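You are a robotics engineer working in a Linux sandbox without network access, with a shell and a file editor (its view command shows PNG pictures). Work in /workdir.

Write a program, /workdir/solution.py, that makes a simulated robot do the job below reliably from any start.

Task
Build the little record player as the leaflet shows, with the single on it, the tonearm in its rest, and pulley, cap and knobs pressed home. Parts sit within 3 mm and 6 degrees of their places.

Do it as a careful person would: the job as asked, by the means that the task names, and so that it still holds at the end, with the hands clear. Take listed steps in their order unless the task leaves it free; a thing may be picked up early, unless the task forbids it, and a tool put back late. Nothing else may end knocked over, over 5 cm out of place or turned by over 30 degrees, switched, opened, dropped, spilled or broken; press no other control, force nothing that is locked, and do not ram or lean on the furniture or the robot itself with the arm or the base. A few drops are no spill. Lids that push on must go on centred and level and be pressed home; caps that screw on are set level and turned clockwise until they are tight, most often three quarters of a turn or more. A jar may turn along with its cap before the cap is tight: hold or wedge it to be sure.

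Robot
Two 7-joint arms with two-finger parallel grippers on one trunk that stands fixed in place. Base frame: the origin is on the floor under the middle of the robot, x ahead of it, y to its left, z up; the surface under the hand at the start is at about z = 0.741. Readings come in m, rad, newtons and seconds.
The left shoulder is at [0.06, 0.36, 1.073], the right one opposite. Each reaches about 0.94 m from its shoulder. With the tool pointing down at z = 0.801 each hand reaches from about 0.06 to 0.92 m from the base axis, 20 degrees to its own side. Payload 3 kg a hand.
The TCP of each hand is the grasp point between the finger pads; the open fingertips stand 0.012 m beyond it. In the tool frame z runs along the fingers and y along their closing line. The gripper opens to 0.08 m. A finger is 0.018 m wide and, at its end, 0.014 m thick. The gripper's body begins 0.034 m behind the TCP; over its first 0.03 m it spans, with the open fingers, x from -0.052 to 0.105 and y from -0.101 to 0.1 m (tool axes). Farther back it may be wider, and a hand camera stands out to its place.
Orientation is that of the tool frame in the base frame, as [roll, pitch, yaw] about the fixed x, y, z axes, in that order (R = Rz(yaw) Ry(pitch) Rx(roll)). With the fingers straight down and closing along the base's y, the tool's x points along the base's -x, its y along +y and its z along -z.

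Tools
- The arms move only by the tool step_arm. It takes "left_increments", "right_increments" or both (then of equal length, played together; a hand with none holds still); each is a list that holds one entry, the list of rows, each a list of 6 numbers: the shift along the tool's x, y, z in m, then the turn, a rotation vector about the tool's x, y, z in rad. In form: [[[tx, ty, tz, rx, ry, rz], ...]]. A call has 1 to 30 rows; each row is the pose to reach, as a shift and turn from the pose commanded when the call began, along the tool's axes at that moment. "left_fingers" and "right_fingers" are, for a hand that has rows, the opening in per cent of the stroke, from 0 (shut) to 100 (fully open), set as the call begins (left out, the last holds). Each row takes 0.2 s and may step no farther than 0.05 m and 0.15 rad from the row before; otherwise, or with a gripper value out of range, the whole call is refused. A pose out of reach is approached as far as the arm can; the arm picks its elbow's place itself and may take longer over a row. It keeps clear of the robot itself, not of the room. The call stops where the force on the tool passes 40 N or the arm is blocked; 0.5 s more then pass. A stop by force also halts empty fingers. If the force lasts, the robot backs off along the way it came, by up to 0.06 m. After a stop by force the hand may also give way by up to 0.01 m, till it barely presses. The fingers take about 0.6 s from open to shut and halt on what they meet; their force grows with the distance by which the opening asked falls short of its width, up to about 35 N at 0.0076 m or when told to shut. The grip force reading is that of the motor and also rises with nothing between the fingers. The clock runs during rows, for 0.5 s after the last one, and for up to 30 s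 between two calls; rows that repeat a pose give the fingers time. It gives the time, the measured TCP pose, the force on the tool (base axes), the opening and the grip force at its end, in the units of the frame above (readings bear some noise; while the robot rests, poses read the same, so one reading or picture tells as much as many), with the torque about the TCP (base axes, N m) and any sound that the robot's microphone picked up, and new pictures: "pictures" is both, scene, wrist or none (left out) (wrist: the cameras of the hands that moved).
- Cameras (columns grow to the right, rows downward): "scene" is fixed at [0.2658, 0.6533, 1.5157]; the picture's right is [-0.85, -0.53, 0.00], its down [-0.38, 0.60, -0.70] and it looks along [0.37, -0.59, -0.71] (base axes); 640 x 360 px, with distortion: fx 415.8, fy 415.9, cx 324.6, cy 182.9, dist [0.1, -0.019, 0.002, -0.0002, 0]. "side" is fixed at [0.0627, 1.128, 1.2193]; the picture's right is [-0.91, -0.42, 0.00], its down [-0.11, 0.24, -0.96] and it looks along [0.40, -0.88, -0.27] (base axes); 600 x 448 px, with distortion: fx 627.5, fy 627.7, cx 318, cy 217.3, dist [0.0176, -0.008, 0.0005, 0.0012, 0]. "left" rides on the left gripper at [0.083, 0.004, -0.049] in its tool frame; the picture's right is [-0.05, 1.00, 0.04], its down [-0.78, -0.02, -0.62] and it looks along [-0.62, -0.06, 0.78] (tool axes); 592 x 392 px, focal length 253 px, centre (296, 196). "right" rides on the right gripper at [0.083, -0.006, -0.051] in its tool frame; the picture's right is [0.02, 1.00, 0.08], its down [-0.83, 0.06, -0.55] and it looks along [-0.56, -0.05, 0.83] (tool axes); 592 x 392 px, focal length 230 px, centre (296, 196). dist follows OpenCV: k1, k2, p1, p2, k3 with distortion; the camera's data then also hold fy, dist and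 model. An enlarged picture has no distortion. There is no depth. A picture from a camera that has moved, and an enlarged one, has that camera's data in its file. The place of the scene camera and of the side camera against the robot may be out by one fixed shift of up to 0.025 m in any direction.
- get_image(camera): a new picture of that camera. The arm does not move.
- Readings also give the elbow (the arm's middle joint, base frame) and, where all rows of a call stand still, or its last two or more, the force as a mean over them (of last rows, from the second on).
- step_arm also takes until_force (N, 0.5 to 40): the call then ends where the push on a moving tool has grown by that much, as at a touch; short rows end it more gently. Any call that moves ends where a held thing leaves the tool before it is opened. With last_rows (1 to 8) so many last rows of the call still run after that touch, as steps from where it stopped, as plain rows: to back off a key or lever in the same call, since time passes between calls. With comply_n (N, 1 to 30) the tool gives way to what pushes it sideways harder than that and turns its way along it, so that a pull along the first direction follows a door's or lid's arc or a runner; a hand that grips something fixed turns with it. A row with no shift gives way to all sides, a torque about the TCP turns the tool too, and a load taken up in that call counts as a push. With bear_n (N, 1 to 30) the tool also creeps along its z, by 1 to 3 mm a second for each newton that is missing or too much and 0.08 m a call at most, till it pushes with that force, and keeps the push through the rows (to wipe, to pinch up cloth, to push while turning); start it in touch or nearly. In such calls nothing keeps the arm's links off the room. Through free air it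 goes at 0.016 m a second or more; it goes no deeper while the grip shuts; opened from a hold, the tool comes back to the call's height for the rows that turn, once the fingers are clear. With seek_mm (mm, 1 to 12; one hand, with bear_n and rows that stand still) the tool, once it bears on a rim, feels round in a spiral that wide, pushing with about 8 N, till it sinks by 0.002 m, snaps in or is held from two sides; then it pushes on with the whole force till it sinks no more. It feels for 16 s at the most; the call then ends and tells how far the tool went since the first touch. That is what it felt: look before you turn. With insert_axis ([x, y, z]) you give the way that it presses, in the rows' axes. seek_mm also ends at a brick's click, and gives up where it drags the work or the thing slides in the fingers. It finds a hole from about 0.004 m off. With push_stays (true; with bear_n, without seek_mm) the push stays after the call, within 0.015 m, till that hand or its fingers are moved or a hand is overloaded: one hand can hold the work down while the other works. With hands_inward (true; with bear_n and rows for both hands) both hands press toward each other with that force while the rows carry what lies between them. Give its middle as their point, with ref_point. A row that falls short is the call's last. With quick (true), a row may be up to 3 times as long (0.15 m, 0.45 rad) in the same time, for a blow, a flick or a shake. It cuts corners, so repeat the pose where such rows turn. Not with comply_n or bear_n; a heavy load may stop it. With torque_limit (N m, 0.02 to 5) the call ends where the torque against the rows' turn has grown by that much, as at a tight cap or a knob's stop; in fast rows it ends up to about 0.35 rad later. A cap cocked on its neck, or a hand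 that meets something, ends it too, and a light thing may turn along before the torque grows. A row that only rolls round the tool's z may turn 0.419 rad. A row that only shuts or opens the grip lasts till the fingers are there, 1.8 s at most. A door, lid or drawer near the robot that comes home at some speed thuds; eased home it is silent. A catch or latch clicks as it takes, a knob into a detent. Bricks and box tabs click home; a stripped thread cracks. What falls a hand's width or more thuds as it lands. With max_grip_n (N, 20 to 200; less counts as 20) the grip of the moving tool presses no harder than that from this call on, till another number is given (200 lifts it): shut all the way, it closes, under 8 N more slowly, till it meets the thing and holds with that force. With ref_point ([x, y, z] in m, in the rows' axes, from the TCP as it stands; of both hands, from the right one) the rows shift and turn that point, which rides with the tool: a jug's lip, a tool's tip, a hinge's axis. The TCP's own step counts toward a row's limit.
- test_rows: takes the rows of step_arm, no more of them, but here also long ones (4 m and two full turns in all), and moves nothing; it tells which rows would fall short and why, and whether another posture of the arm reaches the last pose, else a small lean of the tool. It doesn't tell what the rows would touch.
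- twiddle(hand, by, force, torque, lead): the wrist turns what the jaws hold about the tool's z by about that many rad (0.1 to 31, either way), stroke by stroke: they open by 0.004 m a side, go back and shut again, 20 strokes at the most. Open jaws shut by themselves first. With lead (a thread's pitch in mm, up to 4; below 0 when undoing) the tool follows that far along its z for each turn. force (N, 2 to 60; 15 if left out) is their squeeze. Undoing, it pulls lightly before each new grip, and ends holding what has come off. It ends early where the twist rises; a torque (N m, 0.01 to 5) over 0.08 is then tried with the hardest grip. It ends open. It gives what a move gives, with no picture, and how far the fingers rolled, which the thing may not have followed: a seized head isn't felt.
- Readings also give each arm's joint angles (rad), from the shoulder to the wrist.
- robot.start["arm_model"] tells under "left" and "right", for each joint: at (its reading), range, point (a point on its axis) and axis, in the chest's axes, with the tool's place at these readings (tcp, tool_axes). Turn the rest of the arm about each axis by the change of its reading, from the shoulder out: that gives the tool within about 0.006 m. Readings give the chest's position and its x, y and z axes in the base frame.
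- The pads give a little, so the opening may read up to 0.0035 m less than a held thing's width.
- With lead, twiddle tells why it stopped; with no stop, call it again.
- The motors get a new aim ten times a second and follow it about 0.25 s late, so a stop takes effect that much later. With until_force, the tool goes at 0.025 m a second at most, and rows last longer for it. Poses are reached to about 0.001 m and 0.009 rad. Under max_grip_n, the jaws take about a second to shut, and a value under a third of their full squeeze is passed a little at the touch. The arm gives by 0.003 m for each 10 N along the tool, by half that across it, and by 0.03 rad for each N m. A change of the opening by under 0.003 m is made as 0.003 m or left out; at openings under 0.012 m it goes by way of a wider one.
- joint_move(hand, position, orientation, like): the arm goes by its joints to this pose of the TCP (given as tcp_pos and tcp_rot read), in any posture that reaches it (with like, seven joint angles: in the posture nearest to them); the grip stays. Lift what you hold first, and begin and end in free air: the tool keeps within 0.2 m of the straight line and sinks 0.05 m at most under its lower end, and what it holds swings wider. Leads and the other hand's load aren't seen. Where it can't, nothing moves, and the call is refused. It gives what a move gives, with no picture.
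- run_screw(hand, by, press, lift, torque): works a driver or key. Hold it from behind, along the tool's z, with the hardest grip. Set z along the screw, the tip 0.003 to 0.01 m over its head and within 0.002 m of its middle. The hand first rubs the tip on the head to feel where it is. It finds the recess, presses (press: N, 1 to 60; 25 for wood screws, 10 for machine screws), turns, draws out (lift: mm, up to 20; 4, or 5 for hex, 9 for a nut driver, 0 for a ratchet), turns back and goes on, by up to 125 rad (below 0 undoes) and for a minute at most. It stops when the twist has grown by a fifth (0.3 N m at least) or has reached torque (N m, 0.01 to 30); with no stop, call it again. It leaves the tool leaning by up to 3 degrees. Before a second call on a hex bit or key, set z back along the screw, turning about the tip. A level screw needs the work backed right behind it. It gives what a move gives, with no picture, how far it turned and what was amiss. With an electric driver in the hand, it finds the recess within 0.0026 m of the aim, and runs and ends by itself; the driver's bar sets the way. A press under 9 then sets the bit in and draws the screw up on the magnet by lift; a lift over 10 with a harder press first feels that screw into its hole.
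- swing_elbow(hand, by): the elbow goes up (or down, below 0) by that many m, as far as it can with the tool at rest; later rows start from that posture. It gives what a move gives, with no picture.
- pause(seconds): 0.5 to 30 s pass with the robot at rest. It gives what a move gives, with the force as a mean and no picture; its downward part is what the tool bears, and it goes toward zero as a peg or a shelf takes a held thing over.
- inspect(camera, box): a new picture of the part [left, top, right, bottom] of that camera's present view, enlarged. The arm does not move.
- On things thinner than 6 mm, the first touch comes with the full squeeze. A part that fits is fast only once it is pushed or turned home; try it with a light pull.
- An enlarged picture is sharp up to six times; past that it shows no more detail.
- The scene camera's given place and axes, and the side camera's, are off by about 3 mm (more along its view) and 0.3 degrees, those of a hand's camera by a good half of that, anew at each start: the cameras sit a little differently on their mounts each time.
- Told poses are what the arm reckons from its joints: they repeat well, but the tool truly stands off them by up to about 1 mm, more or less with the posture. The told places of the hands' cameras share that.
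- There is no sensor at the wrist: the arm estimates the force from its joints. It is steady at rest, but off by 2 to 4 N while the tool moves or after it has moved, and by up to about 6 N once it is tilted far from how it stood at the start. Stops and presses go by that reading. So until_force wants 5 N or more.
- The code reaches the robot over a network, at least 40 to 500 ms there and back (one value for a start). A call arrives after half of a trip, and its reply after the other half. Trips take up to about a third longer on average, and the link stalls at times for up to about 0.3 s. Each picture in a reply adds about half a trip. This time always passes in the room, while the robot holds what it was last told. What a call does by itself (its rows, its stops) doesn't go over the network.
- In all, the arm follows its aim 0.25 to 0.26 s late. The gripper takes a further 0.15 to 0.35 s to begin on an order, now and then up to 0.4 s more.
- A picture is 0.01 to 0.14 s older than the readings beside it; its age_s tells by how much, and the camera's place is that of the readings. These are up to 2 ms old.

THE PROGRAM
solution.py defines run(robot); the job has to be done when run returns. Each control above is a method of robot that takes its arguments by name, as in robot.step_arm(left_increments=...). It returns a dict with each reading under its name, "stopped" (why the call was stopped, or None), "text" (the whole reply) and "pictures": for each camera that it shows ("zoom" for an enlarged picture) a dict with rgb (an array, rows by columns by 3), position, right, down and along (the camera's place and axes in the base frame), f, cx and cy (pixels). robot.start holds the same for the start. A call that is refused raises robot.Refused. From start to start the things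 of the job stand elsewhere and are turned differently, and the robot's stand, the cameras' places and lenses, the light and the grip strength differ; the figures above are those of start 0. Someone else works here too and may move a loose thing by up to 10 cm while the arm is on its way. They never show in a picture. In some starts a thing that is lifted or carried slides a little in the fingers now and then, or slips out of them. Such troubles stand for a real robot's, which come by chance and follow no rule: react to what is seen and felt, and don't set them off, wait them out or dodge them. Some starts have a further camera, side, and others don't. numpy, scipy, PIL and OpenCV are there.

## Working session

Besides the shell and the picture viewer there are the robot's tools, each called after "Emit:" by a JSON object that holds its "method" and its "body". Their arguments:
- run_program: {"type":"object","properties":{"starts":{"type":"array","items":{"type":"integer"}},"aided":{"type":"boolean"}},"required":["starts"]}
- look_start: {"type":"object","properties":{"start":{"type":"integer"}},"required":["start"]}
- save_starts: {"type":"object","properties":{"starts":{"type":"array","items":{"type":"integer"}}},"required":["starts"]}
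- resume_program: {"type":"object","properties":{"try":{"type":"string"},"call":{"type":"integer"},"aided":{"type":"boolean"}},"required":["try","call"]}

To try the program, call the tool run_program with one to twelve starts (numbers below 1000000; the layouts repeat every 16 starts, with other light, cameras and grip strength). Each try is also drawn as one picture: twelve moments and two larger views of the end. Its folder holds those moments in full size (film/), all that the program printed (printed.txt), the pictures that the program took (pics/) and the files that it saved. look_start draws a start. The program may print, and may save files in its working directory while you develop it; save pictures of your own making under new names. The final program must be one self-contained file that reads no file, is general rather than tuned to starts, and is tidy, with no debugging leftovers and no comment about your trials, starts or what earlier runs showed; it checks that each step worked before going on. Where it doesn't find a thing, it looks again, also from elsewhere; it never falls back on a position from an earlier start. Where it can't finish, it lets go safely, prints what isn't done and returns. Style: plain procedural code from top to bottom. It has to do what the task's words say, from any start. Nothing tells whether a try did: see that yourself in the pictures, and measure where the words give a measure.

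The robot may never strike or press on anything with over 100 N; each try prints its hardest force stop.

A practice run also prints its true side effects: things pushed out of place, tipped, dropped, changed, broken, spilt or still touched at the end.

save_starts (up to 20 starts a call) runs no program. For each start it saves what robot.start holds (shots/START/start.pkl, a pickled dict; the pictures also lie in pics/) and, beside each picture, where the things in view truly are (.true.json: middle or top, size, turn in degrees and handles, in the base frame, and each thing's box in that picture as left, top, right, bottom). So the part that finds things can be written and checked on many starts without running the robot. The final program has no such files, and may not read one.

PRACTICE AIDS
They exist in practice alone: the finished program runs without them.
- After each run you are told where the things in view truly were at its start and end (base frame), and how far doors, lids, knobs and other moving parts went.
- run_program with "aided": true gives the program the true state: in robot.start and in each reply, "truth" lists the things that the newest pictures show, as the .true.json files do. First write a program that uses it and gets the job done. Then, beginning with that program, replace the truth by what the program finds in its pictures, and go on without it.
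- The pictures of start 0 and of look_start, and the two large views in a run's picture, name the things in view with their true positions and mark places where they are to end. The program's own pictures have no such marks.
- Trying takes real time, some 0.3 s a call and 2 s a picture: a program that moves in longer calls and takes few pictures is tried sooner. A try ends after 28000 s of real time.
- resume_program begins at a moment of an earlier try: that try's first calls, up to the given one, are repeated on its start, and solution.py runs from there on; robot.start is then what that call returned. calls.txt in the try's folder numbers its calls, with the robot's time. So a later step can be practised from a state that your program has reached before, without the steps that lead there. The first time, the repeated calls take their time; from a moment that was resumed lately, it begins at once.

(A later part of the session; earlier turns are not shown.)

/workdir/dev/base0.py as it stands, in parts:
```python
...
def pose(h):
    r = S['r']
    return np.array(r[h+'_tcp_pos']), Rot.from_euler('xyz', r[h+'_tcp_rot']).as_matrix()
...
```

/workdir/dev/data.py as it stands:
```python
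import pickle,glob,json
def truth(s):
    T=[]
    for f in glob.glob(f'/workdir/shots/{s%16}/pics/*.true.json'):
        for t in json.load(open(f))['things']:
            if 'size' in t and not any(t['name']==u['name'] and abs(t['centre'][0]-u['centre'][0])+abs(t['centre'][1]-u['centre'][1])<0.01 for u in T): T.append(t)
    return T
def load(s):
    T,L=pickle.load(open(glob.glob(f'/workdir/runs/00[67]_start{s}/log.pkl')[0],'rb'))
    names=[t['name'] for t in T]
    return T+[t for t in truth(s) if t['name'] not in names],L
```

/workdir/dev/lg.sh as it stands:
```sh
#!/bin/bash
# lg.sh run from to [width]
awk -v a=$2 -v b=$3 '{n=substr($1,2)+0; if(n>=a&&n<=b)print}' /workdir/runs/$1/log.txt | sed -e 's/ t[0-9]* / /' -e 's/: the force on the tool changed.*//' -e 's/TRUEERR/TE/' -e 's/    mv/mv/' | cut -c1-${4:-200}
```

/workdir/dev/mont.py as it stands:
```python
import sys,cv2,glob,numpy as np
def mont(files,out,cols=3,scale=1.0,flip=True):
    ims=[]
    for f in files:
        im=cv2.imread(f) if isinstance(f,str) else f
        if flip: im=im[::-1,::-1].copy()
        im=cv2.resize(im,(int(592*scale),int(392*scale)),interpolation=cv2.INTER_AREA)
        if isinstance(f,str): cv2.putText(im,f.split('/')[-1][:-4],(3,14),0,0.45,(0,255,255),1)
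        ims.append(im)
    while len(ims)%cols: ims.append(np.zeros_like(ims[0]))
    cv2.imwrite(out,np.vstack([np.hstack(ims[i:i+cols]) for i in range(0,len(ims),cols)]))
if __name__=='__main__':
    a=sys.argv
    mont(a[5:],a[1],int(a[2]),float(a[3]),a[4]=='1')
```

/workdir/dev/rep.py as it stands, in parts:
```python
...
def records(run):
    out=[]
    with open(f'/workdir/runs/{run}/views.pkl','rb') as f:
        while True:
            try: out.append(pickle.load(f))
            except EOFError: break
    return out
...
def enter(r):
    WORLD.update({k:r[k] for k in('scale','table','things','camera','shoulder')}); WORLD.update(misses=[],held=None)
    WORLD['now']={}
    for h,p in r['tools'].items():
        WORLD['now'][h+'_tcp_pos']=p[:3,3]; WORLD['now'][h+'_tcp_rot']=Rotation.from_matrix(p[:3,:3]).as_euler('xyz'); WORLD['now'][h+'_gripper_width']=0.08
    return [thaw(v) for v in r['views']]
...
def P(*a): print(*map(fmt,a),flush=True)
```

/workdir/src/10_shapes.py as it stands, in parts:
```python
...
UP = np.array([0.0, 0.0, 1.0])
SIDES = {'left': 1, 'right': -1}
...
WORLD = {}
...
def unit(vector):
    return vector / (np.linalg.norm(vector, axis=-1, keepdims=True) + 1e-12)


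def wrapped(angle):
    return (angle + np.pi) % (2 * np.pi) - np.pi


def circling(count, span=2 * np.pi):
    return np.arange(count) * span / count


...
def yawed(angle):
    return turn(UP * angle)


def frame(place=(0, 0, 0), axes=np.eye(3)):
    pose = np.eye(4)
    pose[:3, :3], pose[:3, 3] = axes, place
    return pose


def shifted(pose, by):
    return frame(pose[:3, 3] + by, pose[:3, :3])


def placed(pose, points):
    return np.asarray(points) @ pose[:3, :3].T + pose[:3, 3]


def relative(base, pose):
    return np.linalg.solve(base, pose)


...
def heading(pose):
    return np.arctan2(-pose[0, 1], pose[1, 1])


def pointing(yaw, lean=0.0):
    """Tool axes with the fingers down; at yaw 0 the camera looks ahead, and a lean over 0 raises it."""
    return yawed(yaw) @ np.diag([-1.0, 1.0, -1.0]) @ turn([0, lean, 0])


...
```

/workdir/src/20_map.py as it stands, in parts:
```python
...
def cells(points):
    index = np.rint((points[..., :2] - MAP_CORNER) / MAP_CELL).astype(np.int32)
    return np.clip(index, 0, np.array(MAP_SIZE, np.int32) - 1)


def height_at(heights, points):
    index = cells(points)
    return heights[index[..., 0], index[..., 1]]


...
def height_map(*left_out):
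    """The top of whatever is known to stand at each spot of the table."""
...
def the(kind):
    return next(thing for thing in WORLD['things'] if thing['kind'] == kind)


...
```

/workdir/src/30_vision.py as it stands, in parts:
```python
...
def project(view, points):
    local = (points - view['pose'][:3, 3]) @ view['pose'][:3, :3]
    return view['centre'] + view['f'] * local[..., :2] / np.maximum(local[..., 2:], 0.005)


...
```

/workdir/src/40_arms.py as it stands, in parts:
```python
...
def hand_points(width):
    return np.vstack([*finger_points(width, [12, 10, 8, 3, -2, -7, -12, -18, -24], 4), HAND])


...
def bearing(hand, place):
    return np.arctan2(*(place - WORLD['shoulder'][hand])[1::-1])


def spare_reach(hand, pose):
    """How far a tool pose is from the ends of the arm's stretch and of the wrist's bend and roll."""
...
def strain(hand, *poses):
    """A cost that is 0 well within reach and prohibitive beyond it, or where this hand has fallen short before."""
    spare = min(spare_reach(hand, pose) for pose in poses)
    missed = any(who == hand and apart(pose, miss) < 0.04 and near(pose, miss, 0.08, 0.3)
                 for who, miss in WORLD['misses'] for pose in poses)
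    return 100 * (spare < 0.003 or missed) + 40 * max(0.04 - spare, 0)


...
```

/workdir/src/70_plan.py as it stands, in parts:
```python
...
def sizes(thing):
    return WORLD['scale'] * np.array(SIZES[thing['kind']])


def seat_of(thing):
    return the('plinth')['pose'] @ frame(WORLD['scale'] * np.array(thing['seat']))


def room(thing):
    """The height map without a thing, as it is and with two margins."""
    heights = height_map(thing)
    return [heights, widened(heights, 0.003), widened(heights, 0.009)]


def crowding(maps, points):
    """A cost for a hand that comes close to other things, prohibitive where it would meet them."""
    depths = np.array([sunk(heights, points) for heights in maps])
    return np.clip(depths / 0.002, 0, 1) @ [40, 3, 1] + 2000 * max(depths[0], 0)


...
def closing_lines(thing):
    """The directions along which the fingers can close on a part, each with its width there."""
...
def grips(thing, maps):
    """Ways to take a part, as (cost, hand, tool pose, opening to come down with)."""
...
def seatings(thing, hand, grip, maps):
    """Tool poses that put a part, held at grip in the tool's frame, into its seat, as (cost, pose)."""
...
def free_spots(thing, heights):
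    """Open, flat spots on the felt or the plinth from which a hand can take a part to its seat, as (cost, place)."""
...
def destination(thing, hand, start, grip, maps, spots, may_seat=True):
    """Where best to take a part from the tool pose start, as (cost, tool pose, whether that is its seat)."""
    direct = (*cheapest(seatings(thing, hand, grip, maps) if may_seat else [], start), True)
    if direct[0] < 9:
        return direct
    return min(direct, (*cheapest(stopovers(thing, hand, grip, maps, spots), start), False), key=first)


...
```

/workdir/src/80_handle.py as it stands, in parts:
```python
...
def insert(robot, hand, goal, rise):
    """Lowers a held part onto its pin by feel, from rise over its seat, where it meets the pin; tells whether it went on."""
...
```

```bash
cd /workdir && cat > dev/t_plan.py <<'EOF'
from rep import *
import off
for n in ('log','dev_draw','dev_error'): setattr(off,n,globals()[n])
def state(run,kind,idx=-1):
    R=[r for r in records(run) if r['tag']=='id' and r['items'][0][0]==kind][idx]
    enter(R)
    th=[t for t in WORLD['things'] if t['kind']==kind and 'seat' in t and not t.get('mounted')][0]
    th['pose']=R['items'][0][1]
    return th
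if __name__=='__main__':
  for s,kind in [(a,sys.argv[1]) for a in sys.argv[2:]]:
    th=state(s if '_' in s else f'012_start{s}',kind)
    maps=room(th); spots=free_spots(th,maps[0])
    P('---',s,th['pose'],'seat',seat_of(th),'spots',np.array([c for c,_ in spots]))
    G=sorted(grips(th,maps),key=first)
    P('n',len(G))
    seen=set()
    for c,h,g,w in G:
        key=(h,round(heading(g),1))
        if key in seen or len(seen)>3: continue
        seen.add(key)
        grip=relative(g,th['pose'])
        d=destination(th,h,g,grip,maps,spots)
        P(c,h,g,w,'crowd',crowding(maps,placed(g,hand_points(w))),'spare',spare_reach(h,g),'| dest',d[0],d[1],d[2])
        for c2,g2 in sorted(seatings(th,h,grip,maps),key=first)[:1]:
            pts=placed(g2,hand_points(sizes(th)[0]+0.008)); dd=height_at(maps[0],pts)-pts[:,2]
            P('     seat',c2,g2,'crowd',crowding(maps,pts),'spare',spare_reach(h,g2),'worst',hand_points(sizes(th)[0]+0.008)[dd.argmax()]*1000,dd.max()*1000)
EOF
cd dev && python t_plan.py tonearm 0 3 11 2>&1 | cut -c1-220
```

```text
--- 0 <476.1 -61.5 769.5 y-179.8 t0.3> seat <686.4 -141.9 828.0 y-89.8 t0.0> spots [5.62 6.84 7.59 7.87 8.1 8.33 8.64 8.91]
n 0
--- 3 <493.2 -28.4 773.3 y173.8 t0.3> seat <676.5 -114.2 833.3 y-104.8 t0.0> spots [6.24 6.24 7.84 8.08 8.65 8.7 9.13 9.22]
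n 0
--- 11 <519.0 73.7 767.9 y-13.2 t6.5> seat <713.6 -128.7 823.1 y-93.0 t0.0> spots [7.55 8.93 9.03 10.3 107 109 110 110]
n 0
```

```bash
cd /workdir/dev && cat > t_map.py <<'EOF'
from t_plan import *
def mapimg(th,extra=()):
    H=height_map(); im=cv2.applyColorMap(np.clip((H-WORLD['table'])/0.12*255,0,255).astype(np.uint8),cv2.COLORMAP_TURBO)
    for pts,col in extra:
        for c in cells(pts): im[c[0],c[1]]=col
    c=cells(the('plinth')['pose'][:3,3]); im=im[c[0]-200:c[0]+130,c[1]-250:c[1]+250][::-1,::-1]
    return im.copy()
if __name__=='__main__':
  ims=[]
  for s in sys.argv[2:]:
    th=state(s if '_' in s else f'012_start{s}',sys.argv[1]); maps=room(th); pose=th['pose']; ex=[]
    for line,width in closing_lines(th):
        ahead = unit(np.cross(line, np.cross(line, UP))); level = np.c_[np.cross(line, ahead), line, ahead]
        g=frame(placed(pose,0.006*UP) if th['kind']=='tonearm' else pose[:3,3]+0.006*UP,level); hp=hand_points(width+0.007); pts=placed(g,hp); dd=height_at(maps[0],pts)-pts[:,2]
        P(s,g,'worst',hp[dd.argmax()]*1000,dd.max()*1000,'in plinth frame',relative(the('plinth')['pose'],pose))
        if not ex: ex=[(pts,(255,255,255)),(pts[dd>0],(0,0,0))]
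    ims.append(mapimg(th,ex))
  mont(ims,'/tmp/m.png',3,0.85,False)
EOF
python t_map.py tonearm 0 3 7 10 11 14 2>&1 | cut -c1-220
```

```text
0 <476.1 -61.5 775.5 y90.2 t179.8> worst [-21 -77 -31] 10.94 in plinth frame <18.1 -148.3 -23.6 y-90.0 t0.3>
0 <476.1 -61.5 775.5 y-89.8 t179.8> worst [14 77 -31] 10.94 in plinth frame <18.1 -148.3 -23.6 y-90.0 t0.3>
3 <493.2 -28.4 779.3 y83.8 t179.9> worst [2 -27.5 12] 29.83 in plinth frame <66.8 -135.2 -23.9 y-81.4 t0.3>
3 <493.2 -28.4 779.3 y-96.2 t179.9> worst [-6 27.5 12] 29.83 in plinth frame <66.8 -135.2 -23.9 y-81.4 t0.3>
7 <478.8 31.7 766.8 y87.3 t179.6> worst [6 -27.1 12] 28.32 in plinth frame <75.7 -130.0 -22.5 y-81.7 t0.4>
7 <478.8 31.7 766.8 y-92.7 t179.6> worst [-6 27.1 12] 28.32 in plinth frame <75.7 -130.0 -22.5 y-81.7 t0.4>
10 <394.1 -180.9 774.8 y84.3 t179.8> worst [-21 -84 -31] 10.02 in plinth frame <50.3 -135.8 -23.0 y-77.1 t0.2>
10 <394.1 -180.9 774.8 y-95.7 t179.8> worst [14 84 -31] 10.02 in plinth frame <50.3 -135.8 -23.0 y-77.1 t0.2>
11 <518.9 73.1 773.9 y-103.1 t179.5> worst [-21 105 -31] 8.426 in plinth frame <-87.6 -140.3 -18.6 y79.9 t6.5>
11 <518.9 73.1 773.9 y76.9 t179.5> worst [-21 -105 -31] 8.426 in plinth frame <-87.6 -140.3 -18.6 y79.9 t6.5>
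14 <403.2 130.3 768.1 y-95.7 t179.6> worst [-14 63 -31] 6.051 in plinth frame <-89.9 -136.0 -18.6 y74.7 t6.1>
14 <403.2 130.3 768.1 y84.3 t179.6> worst [7 -63 -31] 6.051 in plinth frame <-89.9 -136.0 -18.6 y74.7 t6.1>
```

View /tmp/m.png

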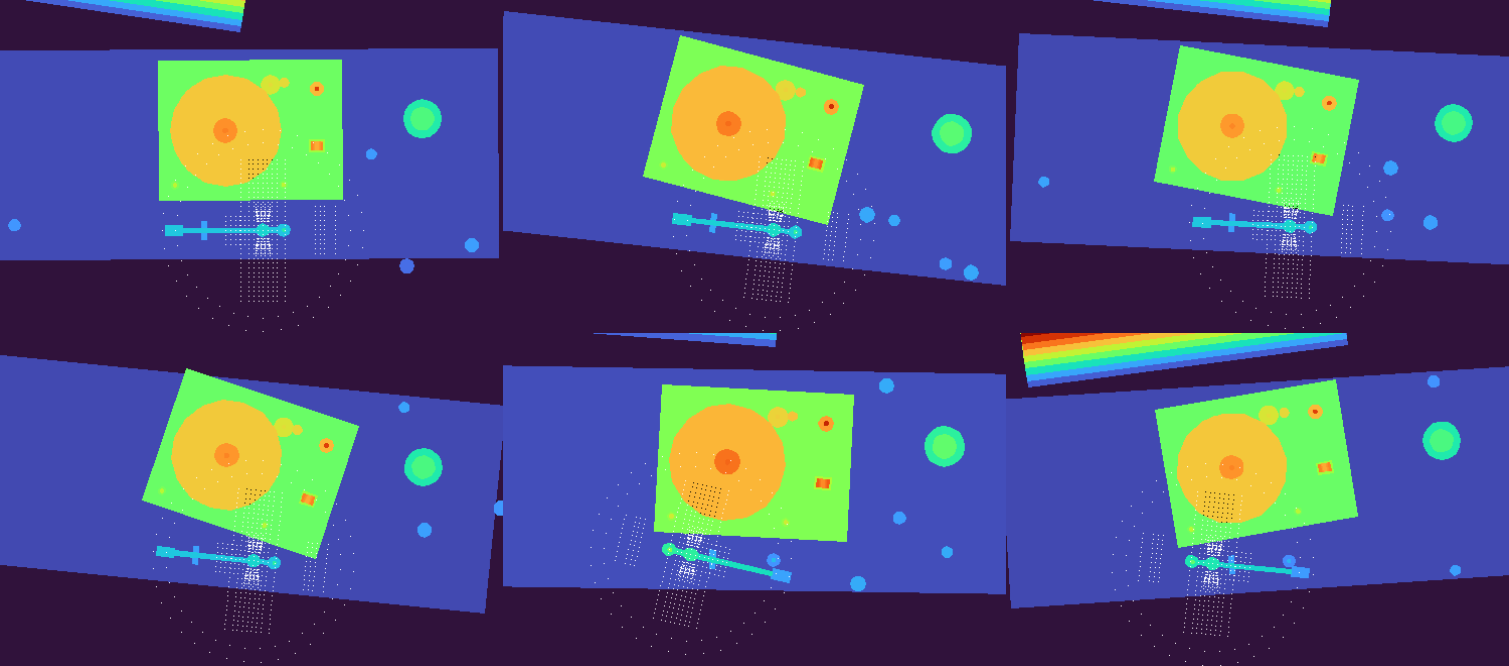

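```bash
cd /workdir/dev && python t_plan.py pulley 9 13 15 2>&1 | cut -c1-220; python t_map.py pulley 9 13 15 >/dev/null
```

```text
--- 9 <644.1 196.4 758.4 y-152.2 t89.8> seat <703.2 -20.7 806.7 y-95.5 t0.0> spots [0.47 0.53 0.66 0.7 0.9 0.9 1.05 1.24]
n 0
--- 13 <643.7 285.6 758.8 y41.3 t90.0> seat <813.6 -35.0 810.5 y-87.9 t0.0> spots [103 103 103 104 104 104 104 104]
n 652
1.742 left <643.7 285.6 764.7 y-48.7 t180.0> 0.033 crowd 0 spare 0.0916 | dest 119.2 <593.0 226.6 764.6 y-30.0 t180.0> False
2.048 left <643.7 285.6 764.7 y-138.7 t180.0> 0.028 crowd 0 spare 0.0917 | dest 119.6 <674.5 74.7 810.6 y-30.0 t180.0> False
2.048 left <643.7 285.6 764.7 y41.3 t180.0> 0.028 crowd 0 spare 0.0917 | dest 119.8 <674.5 74.7 810.6 y180.0 t180.0> False
4.521 right <643.7 285.6 766.0 y-138.7 t147.9> 0.028 crowd 0 spare 0.0099 | dest 120.4 <674.5 74.7 812.0 y-150.0 t147.9> False
--- 15 <534.5 135.1 752.8 y-13.3 t88.2> seat <799.8 -3.4 803.3 y-101.2 t0.0> spots [103 103 103 103 103 103 103 104]
n 488
2.048 left <534.5 135.1 757.8 y166.7 t180.0> 0.0279 crowd 0 spare 0.0654 | dest 121.7 <681.2 90.7 802.7 y30.0 t177.7> False
2.048 right <534.5 135.1 757.8 y166.7 t180.0> 0.0279 crowd 0 spare 0.1114 | dest 121.4 <681.4 90.6 802.7 y90.0 t177.7> False
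2.048 left <534.5 135.1 757.8 y-13.3 t180.0> 0.0279 crowd 0 spare 0.0783 | dest 121.4 <681.4 90.6 802.7 y-90.0 t177.7> False
2.048 right <534.5 135.1 757.8 y-13.3 t180.0> 0.0279 crowd 0 spare 0.0975 | dest 121.7 <681.2 90.7 802.7 y-150.0 t177.7> False
```

View /tmp/m.png

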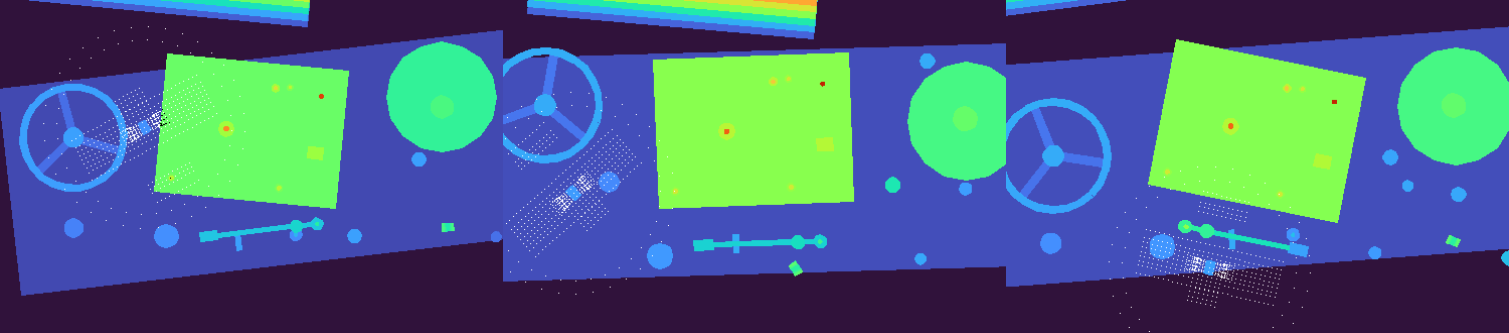

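```bash
cd /workdir/dev && cat > /tmp/t.py <<'EOF'
import sys; sys.path.insert(0,'/workdir/dev')
from t_plan import *
th=state('012_start13','pulley'); P(WORLD['shoulder']['left'],WORLD['shoulder']['right'])
for name,seat in (('pulley',(54.7,75,19)),('idler',(31.6,71.8,21)),('ring',(-40,0,13)),('cap',(105,65,58))):
  p=placed(the('plinth')['pose'],WORLD['scale']*np.array(seat))
  for h in ['right']:
    for lean in (0,-0.3,0.3):
        P(name,h,lean,np.array([1000*spare_reach(h,frame(p,pointing(bearing(h,p)+y,lean))) for y in wrapped(circling(12))]).round())
th=state('012_start9','pulley'); maps=room(th); pose=th['pose']
P(relative(the('plinth')['pose'],pose),WORLD['scale']*1000, pose[:3,2], the('platter')['pose'])
EOF
python /tmp/t.py; cd /workdir; python - <<'EOF'
import json,glob
for s in range(16):
    T=json.load(open(glob.glob(f'shots/{s}/pics/*scene.true.json')[0]))
    T=T if isinstance(T,list) else T.get('things',T)
    p=[t for t in T if 'plinth' in t['name']][0]
    print(s,p['centre'],p['yaw'],end=' | ')
EOF
```

```text
[0.06 0.36 1.07] [0.06 -0.36 1.07]
pulley right 0 [-16 -16 -16 -16 -16 -16 -16 -16 -16 -16 -16 -16]
pulley right -0.3 [38 31 11 -18 -49 -71 -80 -71 -49 -18 11 31]
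pulley right 0.3 [-80 -71 -49 -18 11 31 38 -27 -14 -18 -49 -71]
idler right 0 [-21 -21 -21 -21 -21 -21 -21 -21 -21 -21 -21 -21]
idler right -0.3 [33 26 5 -24 -54 -77 -85 -77 -54 -24 5 26]
idler right 0.3 [-85 -77 -54 -24 5 26 33 -27 -14 -24 -54 -77]
ring right 0 [11 11 11 11 11 11 11 -8 -8 11 11 11]
ring right -0.3 [64 57 37 8 -22 -44 -53 -44 -26 8 37 57]
ring right 0.3 [-53 -44 -22 8 37 57 44 -29 -15 8 -22 -44]
cap right 0 [12 12 12 12 12 12 12 -8 -8 12 12 12]
cap right -0.3 [68 61 40 10 -21 -44 -53 -44 -24 10 40 61]
cap right 0.3 [-53 -44 -21 10 40 61 44 -27 -16 10 -21 -44]
<-159.3 -9.4 -36.4 y-56.8 t89.8> 0.9346 [-0.88 -0.47 0] <628.8 302.3 760.0 y14.4 t0.2>
0 [0.624, -0.043, 0.797] -90.0 | 1 [0.621, 0.137, 0.803] -88.0 | 2 [0.684, 0.013, 0.794] -93.0 | 3 [0.641, 0.001, 0.802] -105.0 | 4 [0.671, 0.002, 0.803] -91.0 | 5 [0.623, -0.198, 0.799] -103.0 | 6 [0.615, -0.036, 0.797] -80.0 | 7 [0.62, 0.08, 0.787] -101.0 | 8 [0.589, -0.021, 0.805] -102.0 | 9 [0.638, 0.037, 0.798] -95.0 | 10 [0.538, -0.177, 0.796] -108.0 | 11 [0.655, -0.022, 0.791] -93.0 | 12 [0.572, -0.044, 0.799] -94.0 | 13 [0.737, 0.017, 0.802] -88.0 | 14 [0.554, 0.066, 0.786] -80.0 | 15 [0.737, 0.064, 0.795] -101.0 | 
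```

```bash
cd /workdir/dev && cat > /tmp/t.py <<'EOF'
import sys; sys.path.insert(0,'/workdir/dev')
from t_map import *
th=state('012_start5','single')
pose, radius, maps = th['pose'], 87.4 * WORLD['scale'], room(th)
to_seat = (seat_of(th) - pose)[:3, 3]
P(pose,seat_of(th),WORLD['scale']*1000)
points=hand_points(0.06)
for angle in bearing('left', pose[:3, 3] * [1, 0, 1] + [0, min(pose[1, 3], -0.2), 0]) + np.arange(-0.9, 0.61, 0.2):
        out=[]
        for hand, side in SIDES.items():
            ways, inward = [], side * yawed(angle)[:, 0]
            rim = -unit(inward - UP * (inward @ pose[:3, 2]) / pose[2, 2]) * np.sqrt(radius ** 2 - 0.03 ** 2)
            for facing, lean in itertools.product((1, -1), np.arange(-0.15, 0.8, 0.05)):
                axes = pointing(angle + np.pi * (side * facing > 0), facing * lean)
                goal = frame(pose[:3, 3] + rim - axes @ [0.00875 * facing, 0, 0.004], axes)
                st = strain(hand, goal, shifted(goal, to_seat))
                cr = [crowding(maps, placed(goal, points) + shift - 0.005 * inward) for shift in (0, to_seat - rim * UP)]
                ways.append((st+sum(cr)+3 * abs(lean - 0.18) + 0.5 * (facing != side), facing,lean,1000*spare_reach(hand,goal),1000*spare_reach(hand,shifted(goal,to_seat)),*cr))
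            out.append(np.array(min(ways)))
        P(np.degrees(angle),*out)
mont([mapimg(th)],'/tmp/m.png',1,0.85,False)
EOF
python /tmp/t.py; cd ..; grep -h "rim holds" runs/01[12]*/log.txt | cut -c1-120 | sort -u -k5 | head -14
```

```text
<603.9 -448.6 785.4 y0.0 t0.3> <631.6 -160.6 818.1 y-102.7 t0.0> 0.9585
-107.6 [109 -1 0.1 -109 70.5 1 1] [1.06 -1 0.2 89.1 81.5 0 1]
-96.18 [110 1 0.3 -68 -18.8 4 1] [1.69 -1 -0.05 89.4 101 0 1]
-84.72 [163 1 0.25 -57.1 -38.1 57.7 1] [52.3 -1 -0.15 85.7 105 0 51.3]
-73.26 [170 1 0.2 -53.4 -31.9 65.7 1] [44.9 -1 -0.15 84.5 104 0 43.9]
-61.8 [107 1 0.05 -74.9 4 1 1] [1.06 -1 0.2 109 118 0 1]
-50.34 [104 1 0.35 -25.1 17.8 0 1] [2.02 -1 -0.15 83 101 0 1.03]
-38.88 [104 1 0.5 -14.6 41.3 0 1] [51.6 -1 -0.15 82.5 100 0 50.6]
-27.42 [105 1 0.6 -20.4 30.3 0 1] [44.8 -1 -0.15 69.8 99.4 0 43.8]
#373 t770 rim holds 2.12 <514.3 -273.4 794.4 y164 t168.5> <678.3 -321.8 795.6 y164 t168.5>
#341 t700 rim holds 2.24 <513.7 -174.2 774.9 y150 t171.4> <661.1 -260.7 774.4 y150 t168.5>
#288 t582 rim holds 2.62 <585.4 -235.4 786.3 y-49 t168.5> <699.3 -364.3 786.1 y131 t168.5>
#300 t622 rim holds 2.62 <592.0 -218.3 790.7 y-60 t168.5> <680.9 -373.1 790.4 y120 t168.5>
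#311 t702 rim holds 2.62 <592.1 -136.2 777.0 y-62 t168.5> <671.5 -286.7 777.1 y118 t168.5>
#314 t599 rim holds 2.62 <599.3 -214.3 790.6 y-66 t168.5> <672.0 -376.7 790.6 y114 t168.5>
#294 t643 rim holds 2.77 <624.3 -212.7 791.2 y-52 t165.7> <731.7 -349.0 791.7 y128 t168.5>
#287 t536 rim holds 3.06 <616.0 -238.1 779.4 y-47 t162.8> <739.2 -370.7 779.5 y133 t168.5>
#311 t684 rim holds 3.23 <593.8 -284.1 783.5 y142 t159.9> <737.4 -394.8 784.9 y142 t168.5>
#289 t525 rim holds 3.34 <587.9 -93.1 791.5 y-47 t168.5> <710.8 -225.3 792.0 y133 t171.4>
#329 t763 rim holds 3.83 <666.9 -184.3 783.4 y-42 t162.8> <792.3 -296.8 786.0 y138 t180.0>
#361 t873 rim holds 4.38 <458.3 -399.1 781.5 y155 t148.5> <613.7 -470.6 785.7 y155 t171.4>
#300 t580 rim holds 60
```

```bash
cd /workdir/dev && cat > /tmp/t.py <<'EOF'
import sys; sys.path.insert(0,'/workdir/dev')
from t_map import *
def parts(hand, pose):
    arm = pose[:3, 3] - 0.207 * pose[:3, 2] - WORLD['shoulder'][hand]
    x, y, _ = arm @ pose[:3, :3]
    wrist = arm - 0.088 * pose[:3, :3] @ unit(np.array([x, y, 0]))
    span, outward = np.linalg.norm(wrist), unit(wrist * [1, 1, 0])
    forearm = np.arccos(np.clip((span ** 2 + 0.0476) / (0.786 * span), -1, 1)) + 0.21 - np.arcsin(wrist[2] / span)
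    bend = np.arctan2(-pose[2, 2], pose[:3, 2] @ outward) - forearm
    sideways = abs(np.cross(outward, pose[:3, 2])[2])
    roll = abs(wrapped(np.arctan2(-y, -x) + SIDES[hand] * np.pi / 4)) + np.arctan2(sideways, 0.6 + max(bend, 0))
    return round(1000*(0.719 - span)), 2.8 - roll, bend + 0.45
th=state('012_start5','single')
pose, radius, maps = th['pose'], 87.4 * WORLD['scale'], room(th)
to_seat = (seat_of(th) - pose)[:3, 3]
hand,side='left',1
for w in (0.06,0.03):
 points=hand_points(w)
 for angle in np.radians([-62,-52,-44]):
            ways, inward = [], side * yawed(angle)[:, 0]
            rim = -unit(inward - UP * (inward @ pose[:3, 2]) / pose[2, 2]) * np.sqrt(radius ** 2 - (w/2) ** 2)
            for facing, lean in itertools.product((1,), (0.5,0.6,0.7,0.8)):
                axes = pointing(angle + np.pi * (side * facing > 0), facing * lean)
                goal = frame(pose[:3, 3] + rim - axes @ [0.00875 * facing, 0, 0.004], axes)
                o=[]
                for shift in (0, to_seat - rim * UP):
                    pts=placed(goal, points) + shift - 0.005 * inward; dd=height_at(maps[0],pts)-pts[:,2]; o+=[(points[dd.argmax()]*1000).round(),round(dd.max()*1000,1)]
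                P(w,round(np.degrees(angle)),lean,np.array(parts(hand,goal)),np.array(parts(hand,shifted(goal,to_seat))),*o)
EOF
python /tmp/t.py
```

```text
0.06 -62 0.5 [-8 0.24 1.11] [186 -0.39 0.48] [-9 -45 -12] 3 [-6 30 12] -9.9
0.06 -62 0.6 [1 0.2 0.92] [194 -0.52 0.34] [-55 -21 -40] 8 [-6 30 12] -9
0.06 -62 0.7 [6 0.15 0.72] [200 -0.65 0.2] [-55 -21 -40] 15.7 [-6 30 12] -8.3
0.06 -62 0.8 [9 0.08 0.57] [203 -0.79 0.06] [-55 -21 -40] 23.4 [-6 30 12] -7.8
0.06 -52 0.5 [-7 0.52 1.11] [194 0.01 0.43] [-55 -21 -40] 0.3 [-6 30 12] -9.9
0.06 -52 0.6 [1 0.52 0.91] [202 -0.05 0.28] [-55 -21 -40] 8.1 [-6 30 12] -9
0.06 -52 0.7 [7 0.52 0.71] [207 -0.13 0.13] [-55 -21 -40] 15.8 [-6 30 12] -8.3
0.06 -52 0.8 [9 0.53 0.56] [209 -0.21 -0.02] [-55 -21 -40] 23.5 [-6 30 12] -7.8
0.06 -44 0.5 [-11 0.67 1.12] [197 0.37 0.41] [-21 -105 -31] -1.1 [-6 30 12] -9.9
0.06 -44 0.6 [-2 0.68 0.99] [205 0.36 0.26] [-21 -105 -31] 3.2 [-6 30 12] -9
0.06 -44 0.7 [4 0.68 0.76] [209 0.34 0.1] [-21 -105 -31] 7.7 [-6 30 12] -8.3
0.06 -44 0.8 [7 0.7 0.6] [211 0.33 -0.04] [-21 -105 -31] 12.3 [-6 30 12] -7.8
0.03 -62 0.5 [-4 0.24 1.11] [190 -0.4 0.48] [-55 -21 -40] 0.3 [-6 15 12] -9.9
0.03 -62 0.6 [5 0.2 0.86] [198 -0.53 0.33] [-55 -21 -40] 8 [-6 15 12] -9
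0.03 -62 0.7 [10 0.15 0.69] [204 -0.66 0.19] [-55 -21 -40] 15.7 [-6 15 12] -8.3
0.03 -62 0.8 [13 0.08 0.54] [207 -0.79 0.05] [-55 -21 -40] 23.4 [-6 15 12] -7.8
0.03 -52 0.5 [-3 0.52 1.11] [198 0.01 0.42] [-55 -21 -40] 0.3 [-6 15 12] -9.9
0.03 -52 0.6 [5 0.52 0.86] [206 -0.06 0.27] [-55 -21 -40] 8 [-6 15 12] -9
0.03 -52 0.7 [11 0.52 0.68] [211 -0.13 0.12] [-55 -21 -40] 15.8 [-6 15 12] -8.3
0.03 -52 0.8 [13 0.53 0.53] [213 -0.22 -0.03] [-55 -21 -40] 23.4 [-6 15 12] -7.8
0.03 -44 0.5 [-7 0.67 1.12] [201 0.37 0.4] [-21 -105 -31] -1.1 [-6 15 12] -9.9
0.03 -44 0.6 [2 0.67 0.91] [209 0.36 0.25] [-21 -105 -31] 3.2 [-6 15 12] -9
0.03 -44 0.7 [8 0.67 0.73] [213 0.34 0.1] [-21 -105 -31] 7.7 [-6 15 12] -8.3
0.03 -44 0.8 [11 0.69 0.57] [215 0.33 -0.05] [-21 -105 -31] 12.3 [-9 -22 -7] -6.6
```

Emit:
{"method": "save_starts", "body": {"starts": [21,37,53,69,85,26,42]}}

```text
shots/21: start.pkl, pics/000_scene.true.json, pics/000_right.true.json, pics/000_left.true.json, pics/000_side.true.json
shots/37: start.pkl, pics/000_scene.true.json, pics/000_right.true.json, pics/000_left.true.json, pics/000_side.true.json
shots/53: start.pkl, pics/000_scene.true.json, pics/000_right.true.json, pics/000_left.true.json, pics/000_side.true.json
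shots/69: start.pkl, pics/000_scene.true.json, pics/000_right.true.json, pics/000_left.true.json, pics/000_side.true.json
shots/85: start.pkl, pics/000_scene.true.json, pics/000_right.true.json, pics/000_left.true.json, pics/000_side.true.json
shots/26: start.pkl, pics/000_scene.true.json, pics/000_right.true.json, pics/000_left.true.json, pics/000_side.true.json
shots/42: start.pkl, pics/000_scene.true.json, pics/000_right.true.json, pics/000_left.true.json, pics/000_side.true.json
```

View /tmp/m.png

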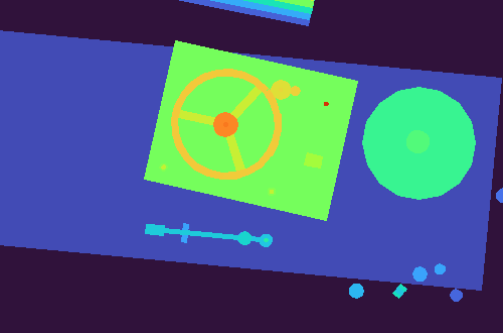

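```bash
cd /workdir; python - <<'EOF'
import json,glob,pickle
for s in [5,21,37,53,69,85,10,26,42]:
    T={}
    for f in glob.glob(f'shots/{s}/pics/*.true.json'):
        t=json.load(open(f)); t=t if isinstance(t,list) else t.get('things',t)
        for x in t: T[x['name']]=x
    st=pickle.load(open(f'shots/{s}/start.pkl','rb'))
    print(s,[ (k[-6:],T[k].get('centre'),T[k].get('yaw'),T[k]['size'][0]) for k in ('vinyl single','record player plinth','motor pulley') if k in T],st['chest position'])
EOF
```

```text
5 [('single', [0.604, -0.449, 0.786], -91.0, 0.168), ('plinth', [0.623, -0.198, 0.799], -103.0, 0.278), ('pulley', [0.479, 0.208, 0.758], -91.0, 0.013)] [-0.0001, -0.0, 1.073]
21 [('single', [0.604, -0.449, 0.786], -91.0, 0.168), ('plinth', [0.623, -0.198, 0.799], -103.0, 0.278), ('pulley', [0.479, 0.208, 0.758], -91.0, 0.013)] [0.0001, -0.0001, 1.0732]
37 [('single', [0.604, -0.449, 0.786], -91.0, 0.168), ('plinth', [0.623, -0.198, 0.799], -103.0, 0.278), ('pulley', [0.479, 0.208, 0.758], -91.0, 0.013)] [0.0, -0.0, 1.0733]
53 [('single', [0.604, -0.449, 0.786], -91.0, 0.168), ('plinth', [0.623, -0.198, 0.799], -103.0, 0.278), ('pulley', [0.479, 0.208, 0.758], -91.0, 0.013)] [-0.0, -0.0002, 1.073]
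69 [('single', [0.604, -0.449, 0.786], -91.0, 0.168), ('plinth', [0.623, -0.198, 0.799], -103.0, 0.278), ('pulley', [0.479, 0.208, 0.758], -91.0, 0.013)] [-0.0001, 0.0, 1.073]
85 [('single', [0.604, -0.449, 0.786], -91.0, 0.168), ('plinth', [0.623, -0.198, 0.799], -103.0, 0.278), ('pulley', [0.479, 0.208, 0.758], -91.0, 0.013)] [-0.0, -0.0, 1.073]
10 [('single', [0.536, -0.434, 0.783], -94.0, 0.164), ('plinth', [0.538, -0.177, 0.796], -108.0, 0.271), ('pulley', [0.44, 0.218, 0.756], 30.0, 0.013)] [-0.0001, 0.0001, 1.073]
26 [('single', [0.536, -0.434, 0.783], -94.0, 0.164), ('plinth', [0.538, -0.177, 0.796], -108.0, 0.271), ('pulley', [0.44, 0.218, 0.756], 30.0, 0.013)] [0.0, -0.0001, 1.0729]
42 [('single', [0.536, -0.435, 0.783], -94.0, 0.164), ('plinth', [0.538, -0.177, 0.796], -108.0, 0.271), ('pulley', [0.44, 0.218, 0.756], 30.0, 0.013)] [-0.0001, 0.0001, 1.0731]
```

```bash
cd /workdir; grep -nE "== (rest|pillar|tonearm|cap|weight)" runs/012_start8/log.txt | cut -c1-90; a=$(grep -E "== rest" runs/012_start8/log.txt | head -1 | cut -d' ' -f1 | tr -d '#'); dev/lg.sh 012_start8 $((a+1)) $((a+22)) 150 | sed 's/ q .*//'
```

```text
417:#405 t850 == rest aside 195 above -51.7 angle 38.1
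442:#426 t893 == rest aside 0.648 above -0.222 angle 0.473
446:#430 t898 == pillar aside 196 above -42.7 angle 0.202
472:#452 t944 == pillar aside 0.571 above 0.14 angle 0.327
476:#456 t950 == tonearm aside 209 above -58.2 angle 78
500:#476 t988 == tonearm aside 0.681 above -0.564 angle 2.71
504:#480 t994 == cap aside 348 above -83.9 angle 18.3
530:#502 t1043 == cap aside 0.595 above 1.58 angle 0.291
541:#512 t1061 == cap aside 0.602 above -1.03 angle 0.156
545:#516 t1066 == weight aside 178 above -79.8 angle 0.262
572:#537 t1108 == weight aside 3.28 above -0.548 angle 2.49
#406mv r <428.9 -561.5 1093.0 y-29 t179.8> err [0.22 -0.24 0] F [-0.3 0.7 0.8] w80.1 g0
#407mv l <360.7 -178.5 826.6 y26 t179.8> err [0.45 0.61 -0.79] F [0.6 1.7 0.4] w80.1 g0
#408mv l <360.3 -178.8 826.8 y26 t179.9> err [0.05 0.31 -0.59] F [1.3 1.8 0.3] w80.1 g0
#409 before grip 0.874 [1.13 -0.68 -0.01] TE [1.4 -0.8 -0.5] tilt 0
#410mv l <360.7 -179.2 826.8 y26 t179.9> err [0.44 -0.14 -0.5] F [0.8 2.5 -0.1] w32.6 g0
#411mv l <361.6 -180.0 778.7 y26 t179.9> err [0.22 -0.21 0.04] F [0.7 -0.1 0.3] w32.6 g0
#412mv l <361.7 -179.9 778.6 y26 t179.9> err [0.29 -0.08 -0.07] F [1.8 0.9 0.1] w16.8 g25
#413mv l <361.3 -179.9 803.0 y26 t179.9> err [-0.15 -0.06 -0.66] F [0.5 0.3 0.2] w16.8 g25
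#414 held [0.8] change [0.09 -0.59 -0.23] [0.22 0.96 0.45] TE [0.1 -0.4 0.1] tilt 0
#414 destination 0.47 <543.9 -112.4 830.1 y-12 t178.9> True
#415mv l <544.6 -113.1 851.7 y-11 t178.9> err [0.68 -0.68 0.15] F [0.1 2.2 1.7] w16.8 g25
#416 held [0.86] change [0.13 0.5 0.7] [-0.16 -0.34 -0.39] TE [0.3 0.2 -0.9] tilt 1
#416 destination 0.243 <544.0 -112.9 830.8 y-12 t179.2> True
#417 plinth 0.716 [-0.13 -0.03 -0.01] 0.0383
#418mv l <544.0 -113.4 840.8 y-12 t179.1> err [0.06 -0.41 -0.46] F [0.7 1.6 1.3] w16.8 g25
#419mv l <544.3 -112.8 830.3 y-12 t179.1> err [0.36 0.19 -0.47] F [0.9 2.1 2.7] w16.8 g25
#419 down to [0.36 0.19 -0.47]
#420mv l <544.3 -112.8 830.5 y-12 t179.1> err [0 0 0.2] F [0.9 1.9 2.8] w25.8 g0
#421mv l <544.1 -112.8 870.4 y-12 t179.1> err [0.05 -0.17 0.07] F [1.7 -0.3 -0.1] w25.8 g0
#422mv l <429.3 561.1 1093.4 y29 t179.7> err [0.62 -0.36 0.4] F [1.6 1.4 1.6] w25.8 g0
#423mv r <568.8 -172.1 931.1 y-0 t172.7> err [0.13 0.99 0.17] F [1.1 -0.8 -0.5] w80.1 g0
#425mv r <568.7 -43.2 930.5 y-0 t172.7> err [0.03 -0.11 -0.43] F [1.7 -0.7 -0.8] w80.1 g0
#426 identify <544.1 -113.1 820.0 y-102 t0.5> rest0.81 rest0.81 rest0.57 TE [0.1 -0.1 -0] tilt 0
#426 == rest aside 0.648 above -0.222 angle 0.473
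#427mv r <466.6 -127.2 883.8 y-0 t172.6> err [-0.25 -0.22 -0.02] F [0.6 0.7 0.1] w80.1 g0
```

```bash
cd /workdir; dev/lg.sh 012_start8 465 472 130 | sed 's/ q .*//'; dev/lg.sh 012_start8 524 537 260 | sed 's/ q .*//'; ls runs/012_start8 | grep -E "^o(476|52[3-9]|537|56|59)" | tr '\n' ' '; ls runs/012_start8/film | head -20 | tr '\n' ' '
```

```text
#465 held [0.6] change [-0.07 0.07 -0.12] [0.02 -0.01 -0.01] TE [0.3 0.3 0] tilt 0
#465 destination 2.94 <625.4 -129.6 842.6 y168 t162.7> True
#466 plinth 0.479 [0.41 -0.31 0.08] 0.0079
#467mv r <625.3 -130.2 866.4 y168 t162.9> err [-0.48 -0.34 -0.58] F [0.3 0.1 -0.2] w18.0 g28
#468mv r <625.7 -129.6 843.5 y168 t162.9> err [-0.08 0.26 0.86] F [0.7 -1.7 4.7] w18.0 g28
#468 down to [-0.08 0.26 0.86]
#469mv r <625.6 -129.7 843.4 y168 t162.9> err [-0.1 -0.1 -0.1] F [-0.6 -2 0.9] w27.0 g0
#470mv r <631.3 -131.6 882.7 y168 t163.0> err [-0.18 -0.91 0.1] F [1.8 0.4 -0.9] w27.0 g0
#471mv r <587.7 -180.0 992.5 y-0 t172.7> err [0.05 -0.21 0.42] F [1.4 0.3 -1.2] w27.0 g0
#472mv r <587.8 -179.9 992.4 y0 t172.7> err [0.15 -0.11 0.32] F [1.3 0.2 -1.1] w27.0 g0
#524mv r <658.1 -136.1 876.6 y138 t179.7> err [0.41 0.24 -0.4] F [-0.1 -0.5 0.3] w16.2 g26
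#525 held [0.83 0.83 0.83] change [-0.51 0.03 0.16] [0.27 0.24 0] TE [-0.4 0.1 -0.9] tilt 0
#525 destination 0.0314 <658.1 -136.6 851.5 y138 t179.9> True
#526 plinth 0.682 [-0.26 -0.41 0.06] 0.0864
#527mv r <657.9 -136.9 866.2 y138 t179.7> err [-0.13 0.06 0.04] F [1.2 0.5 -0.4] w16.2 g26
#528mv r <657.4 -136.1 859.5 y138 t179.7> err [-0.63 0.86 8.04] F [-0.9 -1.3 -0.8] w16.2 g26 stopped in row 9 (right hand)
#528 MET at 8.04 rise 11.7
#529mv r <654.9 -139.4 850.4 y137 t179.0> err [-2.5 -3.3 -9.1] F [2.2 1.1 -0.6] w16.2 g26 the right tool went since the first touch: [-0.0024, -0.0031, 0.0002] stopped in row 5 (right hand): it sank and bears again, or is held from two sides; the commanded pos
#529 SEEK [-3.13 -2.44 -1.06]
#530mv r <654.7 -139.6 851.1 y138 t179.1> err [-0.2 -0.2 -0.36] F [0.6 0.6 -3] w16.2 g26
#530 down to [-3.33 -2.64 -0.36]
#531mv r <654.6 -139.7 851.2 y138 t179.1> err [-0.1 -0.1 0.1] F [0.3 0.3 -2.8] w25.2 g0
#532mv r <654.5 -139.7 890.9 y137 t179.1> err [0.13 -0.01 -0.21] F [1.7 0.7 -1.6] w25.2 g0
#533mv r <714.7 -164.8 955.7 y45 t172.6> err [0.25 -0.16 -0.13] F [-1.4 -2.3 -0.5] w25.2 g0
#534mv r <714.7 -164.8 955.8 y45 t172.7> err [0.21 -0.14 -0.01] F [-1.3 -2.4 -0.6] w80.1 g0
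#536mv r <622.4 -72.8 955.7 y45 t172.7> err [-0.13 -0.08 -0.13] F [2.4 0.1 0.7] w80.1 g0
#537 identify <655.5 -139.3 844.4 y0 t2.5> weig0.78 weig0.78 weig0.78 TE [-0.5 -0.3 -0.6] tilt 1
#537 == weight aside 3.28 above -0.548 angle 2.49
o476_099_id_tonearm0.jpg o476_099_id_tonearm1.jpg o523_109_held_weight0.jpg o525_110_held_weight0.jpg o526_111_plinth_plinth0.jpg o537_112_id_weight0.jpg o537_112_id_weight1.jpg o562_118_id_knob0.jpg o562_118_id_knob1.jpg o596_125_id_knob0.jpg o596_125_id_knob1.jpg 00_0s.png 01_43s.png 02_88s.png 03_137s.png 04_209s.png 05_292s.png 06_407s.png 07_566s.png 08_785s.png 09_928s.png 10_1096s.png 11_1234s.png 
```

```bash
cd /workdir/dev; cat > /tmp/t.py <<'EOF'
import sys; sys.path.insert(0,'/workdir/dev')
from t_plan import *
ims=[]
for run,calls in (('012_start8',(476,526)),('012_start2',None)):
  R=records(run)
  if calls is None: rs=[[r for r in R if r['tag']=='id' and r['items'][0][0]=='tonearm'][-1]]
  else: rs=[r for r in R if r['call'] in calls]+[r for r in R if r['tag']=='plinth'][-1:]
  for r in rs:
    for v in enter(r):
        c=project(v,placed(the('plinth')['pose'],WORLD['scale']*np.array([[105,-25,30]])))[0]
        im=v['rgb'][...,::-1]; z=3.0
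        M=np.float32([[z,0,296-z*c[0]],[0,z,196-z*c[1]]]); ims.append(cv2.warpAffine(im,M,(592,392),flags=cv2.INTER_CUBIC))
mont(ims,'/tmp/m.png',3,0.75,True)
EOF
python /tmp/t.py
```

```text
(no output)
```

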